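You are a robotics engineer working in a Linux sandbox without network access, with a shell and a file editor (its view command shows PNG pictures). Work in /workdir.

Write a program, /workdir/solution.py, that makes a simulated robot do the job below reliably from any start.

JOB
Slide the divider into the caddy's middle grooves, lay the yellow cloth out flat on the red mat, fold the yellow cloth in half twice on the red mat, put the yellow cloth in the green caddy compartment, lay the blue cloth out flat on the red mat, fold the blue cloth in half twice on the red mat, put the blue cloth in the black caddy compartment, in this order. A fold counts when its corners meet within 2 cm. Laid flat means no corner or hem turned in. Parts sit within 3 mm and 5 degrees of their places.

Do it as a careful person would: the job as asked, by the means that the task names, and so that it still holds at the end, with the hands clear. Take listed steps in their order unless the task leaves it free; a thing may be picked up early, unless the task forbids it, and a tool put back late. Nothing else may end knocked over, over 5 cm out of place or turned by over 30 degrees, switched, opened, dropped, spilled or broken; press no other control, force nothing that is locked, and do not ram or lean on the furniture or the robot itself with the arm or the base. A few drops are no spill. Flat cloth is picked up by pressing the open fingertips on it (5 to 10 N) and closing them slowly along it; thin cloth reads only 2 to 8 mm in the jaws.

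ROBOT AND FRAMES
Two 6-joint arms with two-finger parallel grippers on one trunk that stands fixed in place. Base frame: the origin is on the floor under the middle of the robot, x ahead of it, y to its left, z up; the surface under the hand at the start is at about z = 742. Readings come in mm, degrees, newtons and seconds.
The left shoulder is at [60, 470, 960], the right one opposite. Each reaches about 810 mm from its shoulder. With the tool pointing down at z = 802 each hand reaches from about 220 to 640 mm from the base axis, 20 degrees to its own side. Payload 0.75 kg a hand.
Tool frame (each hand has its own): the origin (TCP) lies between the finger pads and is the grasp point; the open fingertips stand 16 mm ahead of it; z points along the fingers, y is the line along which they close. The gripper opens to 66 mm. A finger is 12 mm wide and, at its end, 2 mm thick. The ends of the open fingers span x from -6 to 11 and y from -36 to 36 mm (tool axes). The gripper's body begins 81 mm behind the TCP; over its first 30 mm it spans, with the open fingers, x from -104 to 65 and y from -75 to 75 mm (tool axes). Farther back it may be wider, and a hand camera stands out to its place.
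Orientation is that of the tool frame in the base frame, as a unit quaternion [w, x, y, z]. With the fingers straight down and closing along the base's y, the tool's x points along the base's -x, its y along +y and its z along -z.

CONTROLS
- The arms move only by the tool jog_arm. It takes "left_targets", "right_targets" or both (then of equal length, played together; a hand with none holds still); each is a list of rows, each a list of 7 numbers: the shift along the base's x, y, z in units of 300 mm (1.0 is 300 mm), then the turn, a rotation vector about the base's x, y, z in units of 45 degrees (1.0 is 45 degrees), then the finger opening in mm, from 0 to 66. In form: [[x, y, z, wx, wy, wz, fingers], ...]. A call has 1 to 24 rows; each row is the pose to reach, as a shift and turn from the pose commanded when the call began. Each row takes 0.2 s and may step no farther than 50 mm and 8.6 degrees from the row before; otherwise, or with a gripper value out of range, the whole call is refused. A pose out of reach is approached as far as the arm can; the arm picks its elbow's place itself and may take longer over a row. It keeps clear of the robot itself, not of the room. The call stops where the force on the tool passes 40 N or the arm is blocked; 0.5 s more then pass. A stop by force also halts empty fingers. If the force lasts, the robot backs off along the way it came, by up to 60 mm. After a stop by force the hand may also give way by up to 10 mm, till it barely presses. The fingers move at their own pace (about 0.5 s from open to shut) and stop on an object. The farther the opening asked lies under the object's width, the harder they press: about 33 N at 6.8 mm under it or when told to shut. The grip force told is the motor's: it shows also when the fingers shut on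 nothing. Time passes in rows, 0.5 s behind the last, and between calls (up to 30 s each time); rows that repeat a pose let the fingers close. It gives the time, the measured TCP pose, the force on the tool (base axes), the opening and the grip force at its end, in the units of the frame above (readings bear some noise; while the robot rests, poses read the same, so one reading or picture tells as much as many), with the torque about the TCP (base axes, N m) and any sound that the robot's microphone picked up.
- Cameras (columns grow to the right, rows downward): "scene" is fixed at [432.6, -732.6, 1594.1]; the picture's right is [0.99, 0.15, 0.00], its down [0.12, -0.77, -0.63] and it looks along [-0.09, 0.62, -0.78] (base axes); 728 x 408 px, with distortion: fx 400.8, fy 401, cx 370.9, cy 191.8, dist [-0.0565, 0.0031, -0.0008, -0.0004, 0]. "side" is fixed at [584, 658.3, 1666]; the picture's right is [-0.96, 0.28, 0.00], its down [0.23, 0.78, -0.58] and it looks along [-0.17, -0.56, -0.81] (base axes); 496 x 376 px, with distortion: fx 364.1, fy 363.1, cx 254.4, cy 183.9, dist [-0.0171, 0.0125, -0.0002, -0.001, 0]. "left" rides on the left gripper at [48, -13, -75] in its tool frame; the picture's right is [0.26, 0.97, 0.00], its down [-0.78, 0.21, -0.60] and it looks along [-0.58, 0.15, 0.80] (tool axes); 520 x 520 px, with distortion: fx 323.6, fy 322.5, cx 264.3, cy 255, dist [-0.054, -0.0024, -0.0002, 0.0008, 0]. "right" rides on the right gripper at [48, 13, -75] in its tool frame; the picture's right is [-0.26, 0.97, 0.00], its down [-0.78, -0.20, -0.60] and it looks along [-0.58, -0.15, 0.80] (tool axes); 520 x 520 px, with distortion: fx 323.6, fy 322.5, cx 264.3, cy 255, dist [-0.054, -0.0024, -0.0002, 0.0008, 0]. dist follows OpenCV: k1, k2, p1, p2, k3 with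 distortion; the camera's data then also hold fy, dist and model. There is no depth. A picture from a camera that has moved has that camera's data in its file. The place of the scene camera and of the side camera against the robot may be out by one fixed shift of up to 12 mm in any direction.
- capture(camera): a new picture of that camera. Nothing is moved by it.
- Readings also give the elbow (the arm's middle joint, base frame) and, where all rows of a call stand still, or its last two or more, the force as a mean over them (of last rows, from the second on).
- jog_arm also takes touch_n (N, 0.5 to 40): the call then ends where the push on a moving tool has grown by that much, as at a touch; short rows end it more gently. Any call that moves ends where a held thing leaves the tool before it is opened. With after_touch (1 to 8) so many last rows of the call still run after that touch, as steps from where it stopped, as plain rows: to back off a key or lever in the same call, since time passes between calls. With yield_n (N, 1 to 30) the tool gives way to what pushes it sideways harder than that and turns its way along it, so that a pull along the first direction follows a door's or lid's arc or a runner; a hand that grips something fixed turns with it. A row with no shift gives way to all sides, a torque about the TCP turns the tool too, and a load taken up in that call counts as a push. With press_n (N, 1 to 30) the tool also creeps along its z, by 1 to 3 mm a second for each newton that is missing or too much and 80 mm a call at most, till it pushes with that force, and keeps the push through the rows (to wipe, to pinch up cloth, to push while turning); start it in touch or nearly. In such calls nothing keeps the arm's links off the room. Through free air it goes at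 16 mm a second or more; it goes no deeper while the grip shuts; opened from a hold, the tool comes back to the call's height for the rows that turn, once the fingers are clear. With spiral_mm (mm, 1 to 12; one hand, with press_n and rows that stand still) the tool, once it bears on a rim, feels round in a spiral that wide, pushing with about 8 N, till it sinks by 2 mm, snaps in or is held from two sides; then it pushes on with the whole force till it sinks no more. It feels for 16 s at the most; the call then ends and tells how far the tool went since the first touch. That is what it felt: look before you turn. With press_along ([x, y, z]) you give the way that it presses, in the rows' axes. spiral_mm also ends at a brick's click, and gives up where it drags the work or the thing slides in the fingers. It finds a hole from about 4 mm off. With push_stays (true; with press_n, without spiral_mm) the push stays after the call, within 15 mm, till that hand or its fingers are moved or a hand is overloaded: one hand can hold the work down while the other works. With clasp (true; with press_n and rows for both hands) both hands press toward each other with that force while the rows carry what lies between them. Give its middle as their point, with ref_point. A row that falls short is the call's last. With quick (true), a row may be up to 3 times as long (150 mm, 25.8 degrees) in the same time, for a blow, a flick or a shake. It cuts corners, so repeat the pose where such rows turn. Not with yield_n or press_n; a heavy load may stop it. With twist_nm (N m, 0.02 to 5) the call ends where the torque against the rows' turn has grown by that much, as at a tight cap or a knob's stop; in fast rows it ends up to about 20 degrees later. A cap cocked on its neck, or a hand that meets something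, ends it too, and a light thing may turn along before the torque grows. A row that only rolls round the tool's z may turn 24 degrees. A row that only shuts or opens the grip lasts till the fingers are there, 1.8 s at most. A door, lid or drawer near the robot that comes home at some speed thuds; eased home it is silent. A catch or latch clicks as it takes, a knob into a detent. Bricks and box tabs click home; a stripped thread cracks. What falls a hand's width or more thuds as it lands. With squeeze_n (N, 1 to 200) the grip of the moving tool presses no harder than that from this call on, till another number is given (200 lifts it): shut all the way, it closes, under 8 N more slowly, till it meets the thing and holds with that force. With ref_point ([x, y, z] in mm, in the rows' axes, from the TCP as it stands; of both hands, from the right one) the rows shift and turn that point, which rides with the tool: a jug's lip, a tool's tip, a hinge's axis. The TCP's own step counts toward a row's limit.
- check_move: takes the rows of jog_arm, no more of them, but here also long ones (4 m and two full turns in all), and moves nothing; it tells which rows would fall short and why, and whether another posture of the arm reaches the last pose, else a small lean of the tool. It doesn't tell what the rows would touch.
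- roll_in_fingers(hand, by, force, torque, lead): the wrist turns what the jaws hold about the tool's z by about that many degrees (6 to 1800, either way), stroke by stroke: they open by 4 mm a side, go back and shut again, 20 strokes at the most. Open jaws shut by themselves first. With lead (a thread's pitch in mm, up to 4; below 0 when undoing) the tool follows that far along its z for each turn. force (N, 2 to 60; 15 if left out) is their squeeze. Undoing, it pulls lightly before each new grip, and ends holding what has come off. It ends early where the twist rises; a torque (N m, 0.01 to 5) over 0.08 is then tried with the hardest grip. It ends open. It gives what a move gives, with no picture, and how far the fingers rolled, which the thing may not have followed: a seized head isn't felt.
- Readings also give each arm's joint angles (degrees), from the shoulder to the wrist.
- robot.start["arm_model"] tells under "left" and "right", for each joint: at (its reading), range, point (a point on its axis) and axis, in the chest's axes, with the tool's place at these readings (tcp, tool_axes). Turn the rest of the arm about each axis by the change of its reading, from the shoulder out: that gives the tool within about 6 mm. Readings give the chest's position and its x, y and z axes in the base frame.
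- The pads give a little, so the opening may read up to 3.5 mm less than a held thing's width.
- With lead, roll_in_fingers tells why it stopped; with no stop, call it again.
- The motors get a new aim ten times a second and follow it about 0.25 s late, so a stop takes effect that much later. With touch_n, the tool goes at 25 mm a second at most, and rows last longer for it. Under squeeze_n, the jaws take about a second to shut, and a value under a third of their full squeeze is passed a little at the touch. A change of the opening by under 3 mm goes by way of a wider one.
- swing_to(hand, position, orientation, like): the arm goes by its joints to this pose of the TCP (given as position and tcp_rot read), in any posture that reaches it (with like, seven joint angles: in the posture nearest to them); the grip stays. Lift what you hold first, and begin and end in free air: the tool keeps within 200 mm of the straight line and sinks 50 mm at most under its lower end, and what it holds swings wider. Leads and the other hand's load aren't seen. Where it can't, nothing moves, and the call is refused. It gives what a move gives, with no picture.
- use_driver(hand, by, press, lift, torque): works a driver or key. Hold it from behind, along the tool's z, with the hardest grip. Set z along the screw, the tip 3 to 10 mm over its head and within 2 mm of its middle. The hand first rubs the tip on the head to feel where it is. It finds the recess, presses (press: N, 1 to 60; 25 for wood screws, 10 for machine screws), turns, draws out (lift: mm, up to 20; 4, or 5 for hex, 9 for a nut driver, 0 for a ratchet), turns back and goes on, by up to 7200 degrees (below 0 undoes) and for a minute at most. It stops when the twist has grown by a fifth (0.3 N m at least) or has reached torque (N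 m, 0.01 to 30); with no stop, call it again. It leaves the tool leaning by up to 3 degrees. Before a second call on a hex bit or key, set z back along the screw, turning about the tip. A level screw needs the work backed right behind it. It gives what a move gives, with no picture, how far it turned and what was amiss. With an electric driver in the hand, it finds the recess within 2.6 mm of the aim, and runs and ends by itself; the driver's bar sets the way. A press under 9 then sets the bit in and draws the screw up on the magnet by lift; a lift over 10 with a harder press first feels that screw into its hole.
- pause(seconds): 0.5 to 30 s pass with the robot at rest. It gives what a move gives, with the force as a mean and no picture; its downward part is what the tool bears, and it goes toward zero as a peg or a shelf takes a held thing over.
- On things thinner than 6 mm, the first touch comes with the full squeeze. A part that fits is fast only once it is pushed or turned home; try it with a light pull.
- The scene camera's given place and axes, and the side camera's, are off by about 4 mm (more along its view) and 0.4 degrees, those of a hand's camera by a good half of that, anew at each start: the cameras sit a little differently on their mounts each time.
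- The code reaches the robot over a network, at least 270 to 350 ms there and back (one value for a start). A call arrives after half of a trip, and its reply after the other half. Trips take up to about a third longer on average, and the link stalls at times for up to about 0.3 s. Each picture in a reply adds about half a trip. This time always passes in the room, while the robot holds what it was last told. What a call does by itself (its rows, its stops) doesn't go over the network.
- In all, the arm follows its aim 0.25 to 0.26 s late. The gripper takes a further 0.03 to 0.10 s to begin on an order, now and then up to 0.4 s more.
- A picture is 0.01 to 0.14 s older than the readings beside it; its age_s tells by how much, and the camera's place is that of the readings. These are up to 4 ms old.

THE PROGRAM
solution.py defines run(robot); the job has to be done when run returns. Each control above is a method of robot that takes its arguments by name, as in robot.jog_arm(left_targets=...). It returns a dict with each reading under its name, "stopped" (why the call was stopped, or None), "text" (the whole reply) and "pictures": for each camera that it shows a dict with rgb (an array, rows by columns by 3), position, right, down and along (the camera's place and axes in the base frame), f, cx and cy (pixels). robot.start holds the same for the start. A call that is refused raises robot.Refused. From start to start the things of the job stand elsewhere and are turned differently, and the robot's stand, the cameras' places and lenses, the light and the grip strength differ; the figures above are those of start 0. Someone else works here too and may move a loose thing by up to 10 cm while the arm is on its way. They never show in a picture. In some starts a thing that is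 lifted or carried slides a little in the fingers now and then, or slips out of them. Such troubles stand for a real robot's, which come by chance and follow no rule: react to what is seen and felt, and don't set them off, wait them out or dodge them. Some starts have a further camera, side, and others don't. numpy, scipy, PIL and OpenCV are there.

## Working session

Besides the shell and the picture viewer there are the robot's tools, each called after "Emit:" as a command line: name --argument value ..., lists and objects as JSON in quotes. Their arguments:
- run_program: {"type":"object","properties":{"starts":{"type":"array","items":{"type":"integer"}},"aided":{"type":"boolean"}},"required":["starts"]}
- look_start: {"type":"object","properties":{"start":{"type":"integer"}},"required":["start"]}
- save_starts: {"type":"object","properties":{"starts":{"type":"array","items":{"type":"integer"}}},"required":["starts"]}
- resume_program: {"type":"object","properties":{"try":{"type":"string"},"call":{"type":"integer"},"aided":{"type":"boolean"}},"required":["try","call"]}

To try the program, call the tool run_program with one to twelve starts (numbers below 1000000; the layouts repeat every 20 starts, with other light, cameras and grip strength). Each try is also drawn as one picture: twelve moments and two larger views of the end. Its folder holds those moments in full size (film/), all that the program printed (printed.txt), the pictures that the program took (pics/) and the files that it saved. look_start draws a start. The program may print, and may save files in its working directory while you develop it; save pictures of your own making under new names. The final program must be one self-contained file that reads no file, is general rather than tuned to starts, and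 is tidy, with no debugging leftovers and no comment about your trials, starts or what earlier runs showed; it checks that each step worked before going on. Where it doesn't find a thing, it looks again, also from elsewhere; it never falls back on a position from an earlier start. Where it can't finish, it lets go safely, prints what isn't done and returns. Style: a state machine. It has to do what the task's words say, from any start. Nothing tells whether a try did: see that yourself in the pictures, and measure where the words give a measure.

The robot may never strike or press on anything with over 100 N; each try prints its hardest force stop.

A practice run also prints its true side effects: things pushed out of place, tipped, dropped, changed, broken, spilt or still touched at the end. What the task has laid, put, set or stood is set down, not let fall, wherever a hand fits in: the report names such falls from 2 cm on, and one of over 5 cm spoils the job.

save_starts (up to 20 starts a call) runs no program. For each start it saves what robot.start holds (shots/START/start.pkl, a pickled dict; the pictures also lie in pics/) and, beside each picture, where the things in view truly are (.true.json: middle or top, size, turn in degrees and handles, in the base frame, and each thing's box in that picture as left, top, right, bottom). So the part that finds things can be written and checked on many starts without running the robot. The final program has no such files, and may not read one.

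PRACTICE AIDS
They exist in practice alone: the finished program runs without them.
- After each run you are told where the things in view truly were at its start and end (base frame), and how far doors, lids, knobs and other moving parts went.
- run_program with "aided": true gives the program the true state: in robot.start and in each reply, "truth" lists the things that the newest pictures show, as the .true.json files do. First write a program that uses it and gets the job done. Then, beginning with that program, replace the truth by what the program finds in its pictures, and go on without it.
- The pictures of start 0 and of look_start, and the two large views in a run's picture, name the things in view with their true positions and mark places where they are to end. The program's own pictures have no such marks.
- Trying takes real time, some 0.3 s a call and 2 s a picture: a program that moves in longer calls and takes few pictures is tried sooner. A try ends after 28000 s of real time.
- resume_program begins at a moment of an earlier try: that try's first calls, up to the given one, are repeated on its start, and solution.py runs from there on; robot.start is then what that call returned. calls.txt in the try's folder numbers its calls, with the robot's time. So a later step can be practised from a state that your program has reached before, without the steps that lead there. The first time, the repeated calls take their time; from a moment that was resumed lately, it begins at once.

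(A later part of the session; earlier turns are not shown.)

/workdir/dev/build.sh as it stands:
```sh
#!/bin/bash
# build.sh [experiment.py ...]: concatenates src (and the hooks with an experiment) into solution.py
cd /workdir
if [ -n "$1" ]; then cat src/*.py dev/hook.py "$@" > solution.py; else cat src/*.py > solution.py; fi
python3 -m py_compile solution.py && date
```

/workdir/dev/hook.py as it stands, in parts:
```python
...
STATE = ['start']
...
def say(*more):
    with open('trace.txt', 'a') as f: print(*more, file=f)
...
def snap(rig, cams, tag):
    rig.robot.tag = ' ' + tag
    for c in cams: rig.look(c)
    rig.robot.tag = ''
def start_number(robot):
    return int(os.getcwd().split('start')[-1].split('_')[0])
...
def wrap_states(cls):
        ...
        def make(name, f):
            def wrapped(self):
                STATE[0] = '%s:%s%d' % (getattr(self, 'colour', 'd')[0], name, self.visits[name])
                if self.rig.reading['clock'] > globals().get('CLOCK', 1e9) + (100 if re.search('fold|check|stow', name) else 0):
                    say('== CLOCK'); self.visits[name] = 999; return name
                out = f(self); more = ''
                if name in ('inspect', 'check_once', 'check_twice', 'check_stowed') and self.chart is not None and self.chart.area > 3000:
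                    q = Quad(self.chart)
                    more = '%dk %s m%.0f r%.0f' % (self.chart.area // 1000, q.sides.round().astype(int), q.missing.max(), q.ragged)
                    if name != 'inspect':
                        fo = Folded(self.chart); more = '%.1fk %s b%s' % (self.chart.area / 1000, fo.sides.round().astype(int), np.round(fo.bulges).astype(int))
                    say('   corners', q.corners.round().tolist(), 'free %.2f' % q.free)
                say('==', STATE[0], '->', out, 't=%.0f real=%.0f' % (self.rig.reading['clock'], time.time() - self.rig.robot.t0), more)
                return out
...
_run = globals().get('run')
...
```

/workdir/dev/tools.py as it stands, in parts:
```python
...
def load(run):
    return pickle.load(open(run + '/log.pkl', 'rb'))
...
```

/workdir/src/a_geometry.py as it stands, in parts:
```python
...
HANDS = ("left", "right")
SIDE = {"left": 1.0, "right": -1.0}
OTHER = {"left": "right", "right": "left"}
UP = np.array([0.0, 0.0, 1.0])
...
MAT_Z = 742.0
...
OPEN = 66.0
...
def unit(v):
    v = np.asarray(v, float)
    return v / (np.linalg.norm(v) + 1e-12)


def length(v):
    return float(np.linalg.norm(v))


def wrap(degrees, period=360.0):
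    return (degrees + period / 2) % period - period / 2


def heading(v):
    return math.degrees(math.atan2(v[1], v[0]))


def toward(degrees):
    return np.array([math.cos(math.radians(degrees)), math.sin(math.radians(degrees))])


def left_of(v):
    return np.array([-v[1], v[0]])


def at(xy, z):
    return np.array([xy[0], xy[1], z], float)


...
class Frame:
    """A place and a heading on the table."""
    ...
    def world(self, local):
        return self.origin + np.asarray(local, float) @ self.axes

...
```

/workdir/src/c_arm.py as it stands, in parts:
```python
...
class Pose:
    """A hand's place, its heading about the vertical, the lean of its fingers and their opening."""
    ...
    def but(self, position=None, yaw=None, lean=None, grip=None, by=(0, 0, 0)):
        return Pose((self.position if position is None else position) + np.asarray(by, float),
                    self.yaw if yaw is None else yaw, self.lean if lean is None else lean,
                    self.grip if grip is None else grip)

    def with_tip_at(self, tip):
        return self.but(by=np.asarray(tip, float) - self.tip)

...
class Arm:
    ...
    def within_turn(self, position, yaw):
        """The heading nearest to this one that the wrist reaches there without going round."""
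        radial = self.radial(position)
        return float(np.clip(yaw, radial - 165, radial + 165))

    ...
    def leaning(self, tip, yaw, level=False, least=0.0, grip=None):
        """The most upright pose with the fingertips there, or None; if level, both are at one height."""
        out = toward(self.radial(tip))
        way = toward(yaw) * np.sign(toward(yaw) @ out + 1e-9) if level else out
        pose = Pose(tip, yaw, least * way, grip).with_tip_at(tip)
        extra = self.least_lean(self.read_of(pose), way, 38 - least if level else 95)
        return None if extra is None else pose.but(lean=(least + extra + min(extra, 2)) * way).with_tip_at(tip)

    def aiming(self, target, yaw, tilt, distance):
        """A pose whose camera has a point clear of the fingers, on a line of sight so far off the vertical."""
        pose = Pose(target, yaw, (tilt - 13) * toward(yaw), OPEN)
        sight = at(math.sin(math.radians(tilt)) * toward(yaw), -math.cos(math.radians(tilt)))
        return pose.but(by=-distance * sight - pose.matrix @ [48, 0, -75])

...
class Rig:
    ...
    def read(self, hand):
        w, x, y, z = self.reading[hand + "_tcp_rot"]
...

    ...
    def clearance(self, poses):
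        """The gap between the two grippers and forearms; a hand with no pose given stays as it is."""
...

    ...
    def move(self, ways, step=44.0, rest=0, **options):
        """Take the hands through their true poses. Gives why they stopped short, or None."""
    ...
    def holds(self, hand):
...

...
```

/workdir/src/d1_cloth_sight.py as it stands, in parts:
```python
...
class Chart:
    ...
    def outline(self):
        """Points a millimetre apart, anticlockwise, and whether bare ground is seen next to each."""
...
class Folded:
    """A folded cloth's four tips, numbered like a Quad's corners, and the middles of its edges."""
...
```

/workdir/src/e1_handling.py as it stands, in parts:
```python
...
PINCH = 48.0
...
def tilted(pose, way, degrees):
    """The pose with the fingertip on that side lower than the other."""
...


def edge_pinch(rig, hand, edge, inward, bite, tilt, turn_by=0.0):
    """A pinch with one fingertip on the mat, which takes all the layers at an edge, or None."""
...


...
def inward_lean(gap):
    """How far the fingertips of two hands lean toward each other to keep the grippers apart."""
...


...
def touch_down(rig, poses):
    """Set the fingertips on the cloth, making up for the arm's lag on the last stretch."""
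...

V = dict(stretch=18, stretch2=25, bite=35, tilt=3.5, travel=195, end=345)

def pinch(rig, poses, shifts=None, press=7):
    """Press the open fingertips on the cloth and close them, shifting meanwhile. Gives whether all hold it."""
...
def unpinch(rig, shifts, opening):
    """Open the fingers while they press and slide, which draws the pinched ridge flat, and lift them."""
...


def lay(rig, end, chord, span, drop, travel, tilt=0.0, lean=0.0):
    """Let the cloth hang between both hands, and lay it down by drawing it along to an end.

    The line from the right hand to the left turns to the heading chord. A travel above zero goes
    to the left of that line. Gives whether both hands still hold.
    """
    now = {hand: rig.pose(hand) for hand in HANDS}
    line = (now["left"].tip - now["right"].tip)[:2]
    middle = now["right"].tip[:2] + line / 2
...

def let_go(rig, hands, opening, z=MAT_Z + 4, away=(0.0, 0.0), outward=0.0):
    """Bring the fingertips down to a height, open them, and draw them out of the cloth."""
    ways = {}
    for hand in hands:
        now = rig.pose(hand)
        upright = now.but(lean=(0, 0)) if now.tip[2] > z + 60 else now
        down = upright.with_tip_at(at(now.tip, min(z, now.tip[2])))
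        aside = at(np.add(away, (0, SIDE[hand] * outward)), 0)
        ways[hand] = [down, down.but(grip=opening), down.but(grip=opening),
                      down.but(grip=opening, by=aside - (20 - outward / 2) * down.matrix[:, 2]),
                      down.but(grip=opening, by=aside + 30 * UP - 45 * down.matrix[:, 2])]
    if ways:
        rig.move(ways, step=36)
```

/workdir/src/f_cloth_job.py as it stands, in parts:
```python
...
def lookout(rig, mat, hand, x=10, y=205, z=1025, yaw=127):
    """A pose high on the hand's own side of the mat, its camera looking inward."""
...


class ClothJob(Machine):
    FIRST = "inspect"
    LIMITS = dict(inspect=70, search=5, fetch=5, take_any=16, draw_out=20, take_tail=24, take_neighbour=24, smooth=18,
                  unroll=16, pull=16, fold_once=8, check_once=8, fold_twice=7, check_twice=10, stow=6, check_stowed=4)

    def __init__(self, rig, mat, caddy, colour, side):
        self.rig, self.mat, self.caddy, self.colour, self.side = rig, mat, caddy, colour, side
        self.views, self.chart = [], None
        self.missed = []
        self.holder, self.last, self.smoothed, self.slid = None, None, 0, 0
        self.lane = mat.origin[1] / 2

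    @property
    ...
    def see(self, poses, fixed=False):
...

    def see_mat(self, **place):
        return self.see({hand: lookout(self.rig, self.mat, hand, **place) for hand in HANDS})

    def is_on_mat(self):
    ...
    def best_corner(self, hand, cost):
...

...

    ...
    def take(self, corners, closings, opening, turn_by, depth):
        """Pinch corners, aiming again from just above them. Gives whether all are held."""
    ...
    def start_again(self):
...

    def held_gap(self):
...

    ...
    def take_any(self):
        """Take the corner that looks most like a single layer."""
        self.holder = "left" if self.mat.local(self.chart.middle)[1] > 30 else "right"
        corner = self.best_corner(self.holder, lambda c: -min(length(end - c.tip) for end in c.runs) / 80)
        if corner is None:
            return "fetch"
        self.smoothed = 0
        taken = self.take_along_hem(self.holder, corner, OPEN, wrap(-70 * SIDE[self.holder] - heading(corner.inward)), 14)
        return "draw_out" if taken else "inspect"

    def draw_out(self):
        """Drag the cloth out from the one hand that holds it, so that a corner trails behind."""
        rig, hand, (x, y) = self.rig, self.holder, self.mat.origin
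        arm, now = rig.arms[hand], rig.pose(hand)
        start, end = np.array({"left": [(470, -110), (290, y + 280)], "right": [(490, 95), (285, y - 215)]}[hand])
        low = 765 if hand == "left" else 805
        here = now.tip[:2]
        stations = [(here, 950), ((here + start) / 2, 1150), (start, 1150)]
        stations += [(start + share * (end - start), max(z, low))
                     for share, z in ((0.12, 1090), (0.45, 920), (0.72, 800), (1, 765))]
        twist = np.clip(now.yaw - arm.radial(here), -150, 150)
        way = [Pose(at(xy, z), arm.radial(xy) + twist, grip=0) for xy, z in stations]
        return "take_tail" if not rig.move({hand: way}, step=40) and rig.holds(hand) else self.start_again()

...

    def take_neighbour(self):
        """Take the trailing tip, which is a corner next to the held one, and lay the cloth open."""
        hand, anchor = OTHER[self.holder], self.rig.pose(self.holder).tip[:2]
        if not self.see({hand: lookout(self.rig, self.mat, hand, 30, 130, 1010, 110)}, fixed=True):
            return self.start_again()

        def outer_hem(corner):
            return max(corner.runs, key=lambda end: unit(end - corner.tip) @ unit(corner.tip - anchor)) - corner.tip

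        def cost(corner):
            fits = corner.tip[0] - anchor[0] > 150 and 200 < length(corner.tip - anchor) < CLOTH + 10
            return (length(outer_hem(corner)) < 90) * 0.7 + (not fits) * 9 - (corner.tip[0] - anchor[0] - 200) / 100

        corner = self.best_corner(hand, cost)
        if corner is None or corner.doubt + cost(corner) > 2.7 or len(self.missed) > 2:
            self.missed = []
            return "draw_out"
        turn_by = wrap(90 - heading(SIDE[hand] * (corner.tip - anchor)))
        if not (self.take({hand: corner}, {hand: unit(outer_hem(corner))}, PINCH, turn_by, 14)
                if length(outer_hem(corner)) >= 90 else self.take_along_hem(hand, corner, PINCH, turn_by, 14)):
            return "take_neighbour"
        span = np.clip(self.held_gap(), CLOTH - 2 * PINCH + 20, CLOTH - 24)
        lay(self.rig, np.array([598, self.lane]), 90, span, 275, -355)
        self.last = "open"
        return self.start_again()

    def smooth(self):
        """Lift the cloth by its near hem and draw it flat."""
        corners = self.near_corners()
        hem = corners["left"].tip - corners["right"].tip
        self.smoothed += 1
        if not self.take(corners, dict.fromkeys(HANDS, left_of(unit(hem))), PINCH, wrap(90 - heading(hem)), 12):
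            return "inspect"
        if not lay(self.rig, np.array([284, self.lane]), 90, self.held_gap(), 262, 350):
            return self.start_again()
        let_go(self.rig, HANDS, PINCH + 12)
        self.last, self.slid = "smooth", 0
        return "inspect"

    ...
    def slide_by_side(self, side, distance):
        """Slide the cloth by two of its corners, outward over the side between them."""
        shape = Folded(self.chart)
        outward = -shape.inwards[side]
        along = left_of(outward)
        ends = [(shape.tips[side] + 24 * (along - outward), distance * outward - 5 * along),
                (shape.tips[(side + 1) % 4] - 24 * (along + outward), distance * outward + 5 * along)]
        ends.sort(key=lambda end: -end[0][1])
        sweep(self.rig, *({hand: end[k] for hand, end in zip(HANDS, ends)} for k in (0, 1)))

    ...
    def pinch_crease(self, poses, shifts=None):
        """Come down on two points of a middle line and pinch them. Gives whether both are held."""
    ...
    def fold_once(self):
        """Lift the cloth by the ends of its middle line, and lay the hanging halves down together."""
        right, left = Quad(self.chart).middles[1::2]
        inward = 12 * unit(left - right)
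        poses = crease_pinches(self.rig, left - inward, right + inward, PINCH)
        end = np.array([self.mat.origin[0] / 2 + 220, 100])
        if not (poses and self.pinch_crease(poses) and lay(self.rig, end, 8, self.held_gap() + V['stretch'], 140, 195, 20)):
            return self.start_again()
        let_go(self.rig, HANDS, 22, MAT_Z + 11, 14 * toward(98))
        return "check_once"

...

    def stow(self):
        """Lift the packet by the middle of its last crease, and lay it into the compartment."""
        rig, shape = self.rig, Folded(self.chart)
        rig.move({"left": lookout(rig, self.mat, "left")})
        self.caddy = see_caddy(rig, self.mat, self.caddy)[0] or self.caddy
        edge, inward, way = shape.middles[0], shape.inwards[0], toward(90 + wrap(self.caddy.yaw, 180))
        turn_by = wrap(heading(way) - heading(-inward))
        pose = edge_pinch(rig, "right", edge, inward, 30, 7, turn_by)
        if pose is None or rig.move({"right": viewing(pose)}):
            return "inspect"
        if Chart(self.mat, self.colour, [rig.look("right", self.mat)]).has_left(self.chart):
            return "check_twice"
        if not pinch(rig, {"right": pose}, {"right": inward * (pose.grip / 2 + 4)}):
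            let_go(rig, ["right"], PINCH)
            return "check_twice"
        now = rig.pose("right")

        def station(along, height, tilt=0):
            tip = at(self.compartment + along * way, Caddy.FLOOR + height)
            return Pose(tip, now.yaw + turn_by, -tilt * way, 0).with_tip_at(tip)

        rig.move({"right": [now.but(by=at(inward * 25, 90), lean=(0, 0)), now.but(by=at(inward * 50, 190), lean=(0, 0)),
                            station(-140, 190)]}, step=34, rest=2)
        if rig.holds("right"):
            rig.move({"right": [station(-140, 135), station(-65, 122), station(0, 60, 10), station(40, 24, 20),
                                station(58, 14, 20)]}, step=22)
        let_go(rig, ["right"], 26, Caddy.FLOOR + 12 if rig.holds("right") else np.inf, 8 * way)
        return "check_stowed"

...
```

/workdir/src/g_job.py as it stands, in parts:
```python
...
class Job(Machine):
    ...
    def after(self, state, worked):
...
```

```bash
cd /workdir; sed -n 1,125p src/b_view.py; cat dev/lib.py; python3 - <<'E'
import pickle
s=pickle.load(open('/workdir/shots/0/start.pkl','rb'))
for h in ('left','right'):
    m=s['arm_model'][h]
    print(h,{k:(v if k!='joints' else '') for k,v in m.items()})
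    for j in m['joints']: print(j)
E
```

```text
# ---------------------------------------------------------------- pictures

def disc(radius):
    return cv2.getStructuringElement(cv2.MORPH_ELLIPSE, (2 * radius + 1, 2 * radius + 1))


def morph(mask, operation, radius):
    return cv2.morphologyEx(mask.astype(np.uint8), operation, disc(radius)) > 0


def largest_part(mask):
    labels, count = ndimage.label(mask)
    return labels == 1 + np.bincount(labels.ravel())[1:].argmax() if count else mask


class Colours:
    """Log ratios of red and of blue to green, and the brightness."""

    def __init__(self, red, blue, bright):
        self.red, self.blue, self.bright = red, blue, bright

    def is_mat(self):
        return (self.red > 0.42) & (self.blue > -0.26) & (self.blue < 0.2) & (self.bright > 38)

    def is_table(self):
        return (np.abs(self.red) < 0.16) & (np.abs(self.blue) < 0.14) & (self.bright > 72)

    def is_yellow(self):
        return (self.blue < -0.8) & (self.red < 0.55) & (self.red > 0.05) & (self.bright > 35)

    def is_blue(self):
        return (self.blue > 0.13) & (self.red < -0.08) & (self.bright > 34)

    def is_green(self):
        return (self.red < -0.17) & (self.blue < -0.1) & (self.bright > 35)

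    def is_brown(self, low, high):
        """Whether the hue lies in a range, on a scale from red at 0 to yellow at 1."""
        red, blue = np.exp(self.red), np.exp(self.blue)
        hue = (1 - blue) / np.maximum(red - blue, 1e-3)
        return (hue > low) & (hue < high) & (self.red - self.blue > 0.3) & (self.bright > 30)


class View(Colours):
    """A picture, its camera's pose, and its colours freed of the camera's cast."""

    MAT_TINT = np.array([0.70, -0.04])

    def __init__(self, picture, cast=None):
        self.rgb = np.asarray(picture["rgb"]).astype(np.float32)
        self.height, self.width = self.rgb.shape[:2]
        self.position = np.array(picture["position"], float)
        axes = np.array([picture["right"], picture["down"], picture["along"]], float)
        self.axes = Rotation.from_matrix(axes).as_matrix()
        self.focal = np.array([picture["f"], picture.get("fy", picture["f"])], float)
        self.centre = np.array([picture["cx"], picture["cy"]], float)
        self.dist = np.array(picture.get("dist", np.zeros(5)), float)
        smooth = cv2.GaussianBlur(self.rgb, (0, 0), 0.8) + 2.0
        tint = np.log(smooth[..., [0, 2]] / smooth[..., [1]])
        mat = (tint[..., 0] > 0.48) & (np.abs(tint[..., 1] + 0.12) < 0.22) & (smooth[..., 0] > 60)
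        self.cast = np.median(tint[mat], axis=0) - self.MAT_TINT if cast is None and mat.sum() > 3000 else cast
        tint -= (0.03, -0.08) if self.cast is None else self.cast
        super().__init__(tint[..., 0], tint[..., 1], smooth.max(axis=2))
        self.clear = np.pad(np.ones((self.height - 6, self.width - 6), np.uint8), 3)

    def project(self, points):
        local = (np.atleast_2d(points) - self.position) @ self.axes.T
        depth = np.maximum(local[:, 2], 1.0)
        x, y = local[:, 0] / depth, local[:, 1] / depth
        k1, k2, p1, p2, k3 = self.dist
        r2 = np.minimum(x * x + y * y, 3.0)
        radial = 1 + r2 * (k1 + r2 * (k2 + r2 * k3))
        u = x * radial + 2 * p1 * x * y + p2 * (r2 + 2 * x * x)
        v = y * radial + p1 * (r2 + 2 * y * y) + 2 * p2 * x * y
        pixels = np.c_[u, v] * self.focal + self.centre
        pixels[(local[:, 2] < 1.0) | (r2 >= 3.0)] = -1e4
        return pixels

    def local_rays(self, pixels):
        matrix = np.array([[self.focal[0], 0, self.centre[0]], [0, self.focal[1], self.centre[1]], [0, 0, 1]])
        flat = cv2.undistortPoints(np.asarray(pixels, float).reshape(-1, 1, 2), matrix, self.dist).reshape(-1, 2)
        return np.c_[flat, np.ones(len(flat))]

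    def on_plane(self, pixels, z):
        rays = self.local_rays(pixels) @ self.axes
        reach = (z - self.position[2]) / np.minimum(rays[:, 2], -1e-3)
        return self.position[:2] + rays[:, :2] * reach[:, None]

    def inside(self, pixels, margin=0):
        return ((pixels >= margin) & (pixels <= [self.width - 1 - margin, self.height - 1 - margin])).all(axis=-1)

    def sample(self, image, pixels):
        pixels = np.asarray(pixels, float)
        return ndimage.map_coordinates(image, [pixels[..., 1], pixels[..., 0]], order=1, mode="nearest")

    def correct(self, shift, turned, pivot):
        """Move the camera with a rigid motion about a pivot."""
        self.position = pivot + shift + turned @ (self.position - pivot)
        self.axes = self.axes @ turned.T

    def colours_at(self, points):
        """The colours seen at a grid of points, black where the picture does not show them."""
        pixels = self.project(points.reshape(-1, 3)).astype(np.float32).reshape(*points.shape[:2], 2)
        return Colours(*(cv2.remap(layer.astype(np.float32), pixels, None, cv2.INTER_LINEAR)
                         for layer in (self.red, self.blue, self.bright * self.clear)))

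    def blank_out(self, points):
        """Disregard the part of the picture that a convex body with these corners covers."""
        local = (points - self.position) @ self.axes.T
        pixels = local[:, :2] / np.maximum(local[:, 2:], 3) * self.focal + self.centre
        cv2.fillConvexPoly(self.clear, cv2.convexHull(np.clip(pixels, -3000, 3000).astype(np.int32)), 0)

    def edge_offsets(self, pixels, outward):
        """How far outward from these pixels, to a fraction, one colour gives way to another."""
        steps = np.arange(-3.5, 3.6, 0.5)
        line = pixels[:, None] + steps[None, :, None] * outward[:, None]
        colours = np.stack([self.sample(self.rgb[..., k], line) for k in range(3)], axis=-1)
        inner = colours[:, :2].mean(axis=1, keepdims=True)
        change = colours[:, -2:].mean(axis=1, keepdims=True) - inner
        share = ((colours - inner) * change).sum(axis=-1) / np.maximum((change ** 2).sum(axis=-1), 100)
        return steps[-1] + 0.25 - 0.5 * np.clip(share, 0, 1).sum(axis=1)

    def sharpness_at(self, points):
import glob
for _f in sorted(glob.glob('/workdir/src/*.py')):
    exec(compile(open(_f).read(), _f, 'exec'))
from tools import *
def qmat(q): return Rotation.from_quat([q[1], q[2], q[3], q[0]]).as_matrix()
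def truth_of(i):
    d = {}
    for f in glob.glob(f'/workdir/shots/{i % 20}/pics/*.true.json'):
        for t in json.load(open(f))['things']: d[t['name']] = t
    return d
np.set_printoptions(suppress=True, precision=2, linewidth=170)
def view_of(p): return View(p, p.get('cast'))
def fix_casts(run):
    first = {}; out = caps(run)
    for k, p, r in out: p['cast'] = first.setdefault(k, p.get('cast'))
    return out
def draw_chart(ch, views, scale=0.6, marks=()):
    local = np.stack(np.meshgrid(*map(np.arange, ch.LOW, ch.HIGH), indexing="ij"), axis=-1)
    pts = np.concatenate([ch.mat.world(local), np.full((*local.shape[:2], 1), 743.5)], axis=-1)
    acc = np.zeros((*pts.shape[:2], 3)); W = np.zeros(pts.shape[:2]) + 1e-12
    for v in views:
        px = v.project(pts.reshape(-1, 3)).astype(np.float32).reshape(*pts.shape[:2], 2)
        im = cv2.remap(v.rgb, px, None, cv2.INTER_CUBIC); c = v.colours_at(pts)
        good = (c.is_mat() | c.is_table() | c.is_blue() | (c.blue < -0.5) & (c.bright > 35) | (c.bright > 90))
        w = (v.sharpness_at(pts) * (0.02 * (c.bright > 0) + cv2.GaussianBlur(morph(good, cv2.MORPH_CLOSE, 4).astype(np.float32), (0, 0), 2))) ** 4
        acc += w[..., None] * im; W += w
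    im = np.clip(acc / W[..., None] * 1.15, 0, 255).astype(np.uint8)[::-1, ::-1, ::-1].copy()
    def P(xy):
        c = ch.HIGH - 1 - ch.mat.local(xy); return (int(c[1]), int(c[0]))
    if ch.area > 500:
        o, free = ch.outline()
        for p, f in zip(o[::4], free[::4]): cv2.circle(im, P(p), 1, (0, 255, 0) if f else (255, 0, 255), -1)
        for c in ch.corners():
            cv2.circle(im, P(c.tip), 6, (255, 255, 255), 1); cv2.putText(im, '%.0f/%.1f' % (c.angle, c.doubt), P(c.tip - 12 * c.inward), 0, 0.55, (255, 255, 255), 2)
    for m in marks: cv2.drawMarker(im, P(m), (255, 255, 0), 0, 14, 2)
    return cv2.resize(im, None, fx=scale, fy=scale, interpolation=cv2.INTER_AREA)
def mat_of(run):
    return Frame(**{k: v for k, v in pickle.load(open(sorted(glob.glob(run + '/cp_*.pkl'))[0], 'rb'))['mat'].items() if k != 'axes'})
def hand_view(p, r, hand):
    v = view_of(p); rd = r['reading']; raw = View(dict(p, **p['raw']))
    R = v.axes.T @ raw.axes; pos = v.position + R @ (np.array(rd[hand + '_position']) - raw.position); M = R @ qmat(rd[hand + '_tcp_rot'])
    for part in FINGER_PARTS + [0, rd[hand + '_opening'] / 2 - 1, 0]:
        for side in (1, -1): v.blank_out(pos + part * [1, side, 1] @ M.T)
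    return v
def any_view(k, p, r): return hand_view(p, r, k) if k in HANDS else view_of(p)
left {'at': [22.71, 8.56, 0.0, 89.75, -0.04, 82.91, 22.56], 'range': [[-175.0, 175.0], [-104.0, 70.0], [0.0, 0.0], [2.0, 178.0], [-175.0, 175.0], [-105.0, 126.0], [-175.0, 175.0]], 'point': [[60.0, 470.0, -48.1], [60.0, 470.0, 0.0], [60.0, 470.0, 0.0], [155.5, 430.0, 287.8], [338.1, 353.6, 258.9], [429.4, 315.4, 244.4], [427.3, 316.4, 139.7]], 'axis': [[0.0, 0.0, -1.0], [0.386, 0.9225, 0.0], [0.0, 0.0, 0.0], [0.386, 0.9225, 0.0], [-0.9128, 0.3819, 0.1446], [0.3861, 0.9225, 0.0006], [0.0195, -0.0088, 0.9998]], 'slides': [False, False, False, False, False, False, False], 'tcp': [425.5, 317.2, 44.7], 'tool_axes': [[-0.9998, 0.0018, 0.0187], [0.002, 1.0, 0.0088], [-0.0187, 0.0088, -0.9998]]}Traceback (most recent call last):
  File "<stdin>", line 6, in <module>
KeyError: 'joints'
```

```bash
cd /workdir; cp -r src dev/src_v2; python3 - <<'E'
import re
p='src/e1_handling.py'; s=open(p).read()
s=s.replace("V = dict(stretch=18, stretch2=25, bite=35, tilt=3.5, travel=195, end=345)","V = dict(chord=90, bite=35, arc=0.95, comb=45, two=False, shift=0)")
a=s.index("def lay(rig"); b=s.index("def let_go(")
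s=s[:a]+'''def lay(rig, end, chord, span, hang, travel, tilt=0.0):
    """Let the cloth hang between both hands, and lay it down by drawing it along to an end.

    The line from the right hand to the left turns to the heading chord. A travel above zero goes
    to the left of that line. The hem lands on a gentle slope, so that it trails. Gives whether
    both hands still hold.
    """
    now = {hand: rig.pose(hand) for hand in HANDS}
    line = (now["left"].tip - now["right"].tip)[:2]
    middle = now["right"].tip[:2] + line / 2
    turn_by = wrap(chord - heading(line))
    path = travel * toward(chord + 90)
    start = end - path

    def pose(hand, spot, height, turned, gap, tilted):
        arm, across = rig.arms[hand], SIDE[hand] * toward(heading(line) + turned * turn_by)
        tip = at(spot + across * gap / 2, MAT_Z + height)
        yaw = arm.within_turn(tip, now[hand].yaw + turned * turn_by)
        return Pose(tip, yaw, -inward_lean(gap) * across - tilted * tilt * unit(path), 0).with_tip_at(tip)

    rise = [(middle, 100, 0.1, min(length(line), span) - 6, 0), ((middle + start) / 2, hang + 60, 0.7, span - 8, 0),
            (start, hang + 35, 1, span - 6, 0)]
    landed = 1 - (hang - 50) / abs(travel)
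    fall = [(start + share * path, height, 1, span - 4, share) for share, height in ((landed, hang - 40), (1, 11))]
    for stations, step, rest in ((rise, 40, 2), (fall, 20 + hang / 18, 0)):
        stopped = rig.move({hand: [pose(hand, *station) for station in stations] for hand in HANDS}, step, rest)
        if stopped or not all(map(rig.holds, HANDS)):
            return False
    return True


'''+s[b:]
open(p,'w').write(s)

p='src/f_cloth_job.py'; s=open(p).read()
s=s.replace("draw_out=20, take_tail=24","draw_out=40, take_tail=44")
s=s.replace("        self.holder, self.last, self.smoothed, self.slid = None, None, 0, 0\n","        self.holder, self.last, self.smoothed, self.slid = None, None, 0, 0\n        self.cornered, self.drawn, self.packet = False, 0, None\n")
s=s.replace('''    def see_mat(self, **place):
        return self.see({hand: lookout(self.rig, self.mat, hand, **place) for hand in HANDS})
''','''    def see_mat(self):
        return self.see({hand: lookout(self.rig, self.mat, hand) for hand in HANDS})

    def see_packet(self):
        place = Frame(self.packet, self.mat.yaw)
        return self.see({hand: lookout(self.rig, place, hand, 0, 150, 930, 90) for hand in HANDS})
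''')
s=s.replace("        self.smoothed = 0\n        taken","        self.smoothed, self.drawn, self.cornered = 0, 0, False\n        taken")
a=s.index("    def draw_out(self)"); b=s.index("    def take_neighbour(self)")
s=s[:a]+'''    def trail(self):
        """Where the holding hand begins and ends when it draws the cloth out."""
        side, y = SIDE[self.holder], 0.6 * self.mat.origin[1]
        return np.array([265, y - side * 170]), np.array([620, y + side * 130])

    def draw_out(self):
        """Let the cloth hang from one hand and draw it over the mat, so that a corner trails behind."""
        rig, hand, (start, end) = self.rig, self.holder, self.trail()
        now, radial = rig.pose(hand), rig.arms[hand].radial((start + end) / 2)
        yaw = radial + wrap(now.yaw - radial + 65 * (self.drawn > 0), 280)
        here = now.tip[:2]
        way = [Pose(at(here, 950), now.yaw, grip=0), Pose(at((here + start) / 2, 1150), yaw, grip=0),
               Pose(at(start, 1150), yaw, grip=0)]
        fall = [Pose(at(start + share * (end - start), z), yaw, grip=0) for share, z in ((0.62, 975), (1, 800))]
        self.drawn += 1
        if rig.move({hand: way}, rest=3) or rig.move({hand: fall}, step=32) or not rig.holds(hand):
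            return self.start_again()
        return "take_tail"

    def take_tail(self):
        """Take the trailing corner if it lies flat. Held by two opposite corners, the cloth is laid as a triangle."""
        rig, hand, anchor = self.rig, OTHER[self.holder], self.rig.pose(self.holder).tip[:2]
        start, end = self.trail()
        pose = rig.arms[hand].aiming(at(0.62 * start + 0.38 * end, MAT_Z), -SIDE[hand] * 130, 8, 350)
        if not self.see({hand: pose}, fixed=True):
            return self.start_again()
        farthest = np.linalg.norm(self.chart.outline()[0] - anchor, axis=1).max()

        def cost(corner):
            hem = min(length(run - corner.tip) for run in corner.runs)
            return (farthest - length(corner.tip - anchor)) / 15 + max(70 - hem, 0) / 30

        corner = self.best_corner(hand, cost)
        self.note = corner and (round(corner.doubt, 1), round(cost(corner), 1), round(farthest))
        if corner is None or corner.doubt + cost(corner) > 1.2 + 0.35 * self.drawn or len(self.missed) > 1:
            self.missed = []
            return "draw_out" if self.drawn < 7 else self.start_again()
        nearer = min(corner.edges, key=lambda edge: edge[0])
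        if not self.take({hand: corner}, {hand: nearer}, PINCH, -SIDE[hand] * 100, 14):
            return "take_tail"
        opposite = self.cornered or farthest > 350
        if opposite and not lay(rig, np.array([282, self.mat.origin[1] + 20]), 90, self.held_gap() + 10, 205, 320):
            return self.start_again()
        let_go(rig, [self.holder], OPEN)
        self.holder, self.cornered, self.drawn = hand, True, 0
        return "take_neighbour" if opposite else "draw_out"

'''+s[b:]
s=s.replace("lay(self.rig, np.array([598, self.lane]), 90, span, 275, -355)","lay(self.rig, np.array([598, self.lane]), 90, span, 255, -345)")
s=s.replace("self.held_gap(), 262, 350)","self.held_gap() + 6, 240, 330)")
s=s.replace('''        ends = [(shape.tips[side] + 24 * (along - outward), distance * outward - 5 * along),
                (shape.tips[(side + 1) % 4] - 24 * (along + outward), distance * outward + 5 * along)]''','''        ends = [(shape.tips[side] + 22 * along - 15 * outward, distance * outward - 8 * along),
                (shape.tips[(side + 1) % 4] - 22 * along - 15 * outward, distance * outward + 8 * along)]''')
a=s.index("        end = np.array([self.mat.origin[0] / 2 + 220, 100])"); b=s.index("    def stow(self)")
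s=s[:a]+'''        chord, (x, y) = V['chord'], self.mat.origin
        end, travel = (np.array([290, y - 42]), 260) if chord == 90 else (np.array([420, 0.6 * y - 128]), 195)
        if not (poses and self.pinch_crease(poses) and lay(self.rig, end, chord, self.held_gap() + 18, 124, travel, 20)):
            return self.start_again()
        let_go(self.rig, HANDS, 22, MAT_Z + 11, 14 * toward(chord + 90))
        return "check_once"

    def check_once(self):
        if not self.see_mat():
            return "inspect"
        sides = np.sort(Folded(self.chart).sides)
        return "fold_twice" if sides[1] < 164 and sides[2] > 265 else "inspect"

    def fold_twice(self):
        """Take both layers at one end, and turn that half over onto the other."""
        rig, shape, bite = self.rig, Folded(self.chart), V['bite']
        self.crease = int(shape.sides[0] > shape.sides[1])
        edge, goal = shape.middles[self.crease], shape.middles[self.crease + 2]
        inward = unit(goal - edge)
        pose = edge_pinch(rig, "right", edge, inward, bite, 3.5)
        if pose is None or rig.move({"right": pose.but(by=90 * UP)}):
            return "inspect"
        if not pinch(rig, {"right": pose}, {"right": inward * (pose.grip / 2 + 4)}):
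            unpinch(rig, {"right": -inward * 10}, PINCH)
            return "check_once"
        radius, tip = length(goal - edge) / 2 - bite, at(goal - bite * inward, MAT_Z + 10)
        last = rig.arms["right"].leaning(tip, pose.yaw, True, grip=0) or rig.arms["right"].leaning(tip, pose.yaw, grip=0)
        arc = [last.but(lean=last.lean * angle / 180).with_tip_at(
            tip + radius * at(-(1 + toward(angle)[0]) * inward, V['arc'] * toward(angle)[1])) for angle in range(20, 170, 20)]
        rig.move({"right": arc}, step=20)
        touch_down(rig, {"right": last})
        now = rig.pose("right")
        self.before_release()
        opened = now.but(grip=24)
        rig.move({"right": [opened, opened, opened.but(by=at(V['comb'] * inward, 0)),
                            opened.but(by=at(V['comb'] * inward, 60))]}, step=15)
        self.packet = goal - 74 * inward
        return "check_twice"

    def before_release(self):
        pass

    def check_twice(self):
        if not self.see_packet():
            return "inspect"
        return "stow" if Folded(self.chart).sides.max() < 164 and self.chart.area < 24500 else "inspect"

'''+s[b:]
s=s.replace("edge, inward, way = shape.middles[0], shape.inwards[0], toward","edge, inward, way = shape.middles[self.crease], shape.inwards[self.crease], toward")
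open(p,'w').write(s)
E
cat > dev/e15.py <<'E'
def before_release(self):
    rig = self.rig
    snap(rig, ['right'] + list(rig.fixed), 'held')
    if V['two']: snap(rig, ['left'], 'held'); return
    tip = rig.pose('right').tip
    if not rig.move({'left': rig.arms['left'].aiming(tip, -110 if V['chord'] != 90 else -135, 42, 250)}): snap(rig, ['left'], 'held')
ClothJob.before_release = before_release
_one = ClothJob.fold_twice
def fold_two_handed(self):
    if not V['two']: return _one(self)
    STATE[0] = '%s:fold_twice%d' % (self.colour[0], self.visits['fold_twice'])
    rig, shape, bite = self.rig, Folded(self.chart), V['bite']
    self.crease = 0
    edge, goal = shape.middles[0], shape.middles[2]
    inward = unit(goal - edge); across = left_of(inward); opening = bite + 13
    for lean in range(16, 40, 2):
        poses = {}
        for h in HANDS:
            tip = at(edge + inward * (bite - opening / 2) + SIDE[h] * 46 * across, MAT_Z + 2)
            poses[h] = tilted(Pose(tip, heading(-SIDE[h] * across), -SIDE[h] * lean * across, opening).with_tip_at(tip), -inward, 3.5)
        if rig.clearance(poses) > 6: break
    say('two-handed lean', lean)
    rig.move({h: [p.but(by=at(SIDE[h] * 70 * across, 150)), p.but(by=80 * UP)] for h, p in poses.items()})
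    if not pinch(rig, poses, dict.fromkeys(HANDS, inward * (opening / 2 + 4))):
        unpinch(rig, dict.fromkeys(HANDS, -inward * 10), PINCH); say('==', STATE[0], '-> check_once (missed)')
        return 'check_once'
    radius = length(goal - edge) / 2 - bite
    tips = {h: at(goal - bite * inward + SIDE[h] * 50 * across, MAT_Z + 11) for h in HANDS}
    last = {h: p.but(grip=0, lean=-SIDE[h] * lean * across).with_tip_at(tips[h]) for h, p in poses.items()}
    rig.move({h: [last[h].with_tip_at(tips[h] + radius * at(-(1 + toward(a)[0]) * inward, V['arc'] * toward(a)[1])) for a in range(20, 170, 20)] for h in HANDS}, step=20)
    touch_down(rig, last)
    self.before_release()
    op = {h: rig.pose(h).but(grip=24) for h in HANDS}
    rig.move({h: [o, o, o.but(by=at(V['comb'] * inward, 0)), o.but(by=at(V['comb'] * inward + SIDE[h] * 30 * across, 60))] for h, o in op.items()}, step=15)
    self.packet = goal - 74 * inward
    say('==', STATE[0], '-> check_twice t=%.0f' % rig.reading['clock'])
    return 'check_twice'
ClothJob.fold_twice = fold_two_handed
def close_ups(self):
    rig, c = self.rig, self.chart.middle
    rig.move({'right': lookout(rig, self.mat, 'right')})
    for yaw in (-125, -60):
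        rig.move({'left': rig.arms['left'].aiming(at(c, 748), yaw, 30, 230)}); snap(rig, ['left'], 'closeup')
_check = ClothJob.check_twice
def check_twice(self):
    out = _check(self)
    if self.chart.area > 3000: close_ups(self)
    return out
ClothJob.check_twice = check_twice
def quick_divider(self):
    self.caddy = Frame(self.mat.world([5, -405]), self.mat.yaw); self.green_side = -1
    return self.after('set_divider', True)
Job.set_divider = quick_divider
def experiment(robot):
    k = start_number(robot) % 12
    V.update(chord=[90, 165, 165][k % 3], two=k % 3 == 2, bite=[35, 28][k // 3 % 2], arc=[0.95, 0.7][k // 6])
    global CLOCK; CLOCK = 430
    say('variant', V)
    _run(robot)
E
sed -i "s/say('==', STATE\[0\], '->', out, 't=%.0f real=%.0f' % (self.rig.reading\['clock'\], time.time() - self.rig.robot.t0), more)/say('==', STATE[0], '->', out, 't=%.0f real=%.0f' % (self.rig.reading['clock'], time.time() - self.rig.robot.t0), more, self.__dict__.pop('note', ''))/" dev/hook.py
dev/build.sh dev/e15.py; cat dev/fake_states.py; sed -n 1,80p dev/fake.py
```

```text
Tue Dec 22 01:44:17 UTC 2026
import sys; sys.path.insert(0,'/workdir/dev')
import fake, os
for i in map(int, sys.argv[1:]):
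    d='/tmp/fake_start%d'%i; os.makedirs(d,exist_ok=True); os.chdir(d)
    if os.path.exists('trace.txt'): os.remove('trace.txt')
    g={'__name__':'solution'}; exec(compile(open('/workdir/solution.py').read(),'/workdir/solution.py','exec'),g)
    np=g['np']; cv2=g['cv2']
    R=lambda x0,x1,y0,y1:[(x0,y0),(x1,y0),(x1,y1),(x0,y1)]
    shapes={'inspect1':R(-150,-20,250,380),'take_any1':R(-150,-20,250,380),'take_tail1':[(-110,290),(-110,0),(-20,-60),(40,30)],'take_neighbour1':[(-120,-160),(90,40),(-120,240)],
      'inspect2':R(-70,200,-145,145),'smooth1':R(-70,200,-145,145),'inspect3':R(-124,140,-148,148),'inspect4':R(-100,176,-148,148),'inspect5':R(-124,172,-148,148),'fold_once1':R(-124,172,-148,148),'check_once1':R(-130,166,-40,108),'fold_twice1':R(-130,166,-40,108),'check_twice1':R(-65,83,-84,64),'stow1':R(-65,83,-84,64),'check_stowed1':R(-190,-10,-495,-305),'fetch1':R(-190,-10,-495,-305)}
    def init(c, mat, colour, views, z=0):
        c.mat = mat; m = np.zeros(c.HIGH - c.LOW, np.uint8); p=np.array(shapes.get(g['STATE'][0][2:],R(0,10,0,10)))+[400,0]-mat.origin-c.LOW
        cv2.fillPoly(m,[p[:,::-1].round().astype(np.int32)],1); c.mask=m>0; c.bare = ~c.mask; c.area = c.mask.sum(); c.middle=mat.world(np.argwhere(c.mask).mean(axis=0) + c.LOW)
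    g['Chart'].__init__=init
    def work(j): j.caddy=g['Caddy']([*j.mat.world([5,-405]),0,0,0]); j.green_side=-1; return True
    g['DividerJob'].work=work; g['ClothJob'].LIMITS['search']=1
    g['run'](fake.Fake(i)); print(); os.system('cut -c1-250 trace.txt | grep -E "%s"' % os.environ.get('G','==|Error'))
"""A kinematic stand-in that only checks the calls' form."""
import pickle, sys, os, numpy as np
from scipy.spatial.transform import Rotation as Rt
class Refused(Exception): pass
class Fake:
    Refused = Refused
    def __init__(s, i):
        import json, glob
        s.start = pickle.load(open(f'/workdir/shots/{i}/start.pkl', 'rb'))
        s.start['truth'] = json.load(open(f'/workdir/shots/{i}/pics/000_scene.true.json'))['things']
        s.r = {k: v for k, v in s.start.items() if k not in ('pictures', 'arm_model')}
    def capture(s, camera): return dict(pictures={camera: dict(s.start['pictures'][camera])}, stopped=None)
    def jog_arm(s, **kw):
        r = dict(s.r); ns = set()
        for h in ('left', 'right'):
            if h + '_targets' not in kw: continue
            T = np.array(kw[h + '_targets']); ns.add(len(T)); assert 1 <= len(T) <= 24
            P = np.vstack([np.zeros(3), T[:, :3] * 300]); R = Rt.from_rotvec(np.vstack([np.zeros(3), T[:, 3:6] * 45]), degrees=True)
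            assert np.linalg.norm(np.diff(P, axis=0), axis=1).max() <= 50, 'step'
            assert np.degrees((R[1:] * R[:-1].inv()).magnitude()).max() <= 8.6, np.degrees((R[1:] * R[:-1].inv()).magnitude())
            r[h + '_position'] = list(np.array(r[h + '_position']) + P[-1]); w, x, y, z = r[h + '_tcp_rot']
            x, y, z, w = (R[-1] * Rt.from_quat([x, y, z, w])).as_quat(); r[h + '_tcp_rot'] = [w, x, y, z]; r[h + '_opening'] = max(T[-1, 6], 1.3)
        assert len(ns) == 1
        r['clock'] += 0.85 + 0.2 * ns.pop(); s.r = r; r['text'] = ''
        for h in ('left', 'right'): r[h + '_gripper_force'] = 30
        return r
if __name__ == '__main__':
    for i in map(int, sys.argv[1:]):
        d = f'/tmp/fake_start{i}'; os.makedirs(d, exist_ok=True); os.chdir(d)
        if os.path.exists('trace.txt'): os.remove('trace.txt')
        g = {'__name__': 'solution'}; exec(compile(open('/workdir/solution.py').read(), '/workdir/solution.py', 'exec'), g)
        if os.environ.get('SQUARE'):
            def init(c, mat, colour, views, z=0):
                c.mat = mat; c.mask = np.zeros(c.HIGH - c.LOW, bool); x0, x1, y0, y1 = eval(os.environ['SQUARE']); c.mask[x0 - c.LOW[0]:x1 - c.LOW[0], y0 - c.LOW[1]:y1 - c.LOW[1]] = 1; c.bare = ~c.mask; c.area = c.mask.sum()
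            g['Chart'].__init__ = init
        g['run'](Fake(i))
        print(i, open('trace.txt').read().splitlines()[-1][:150])
```

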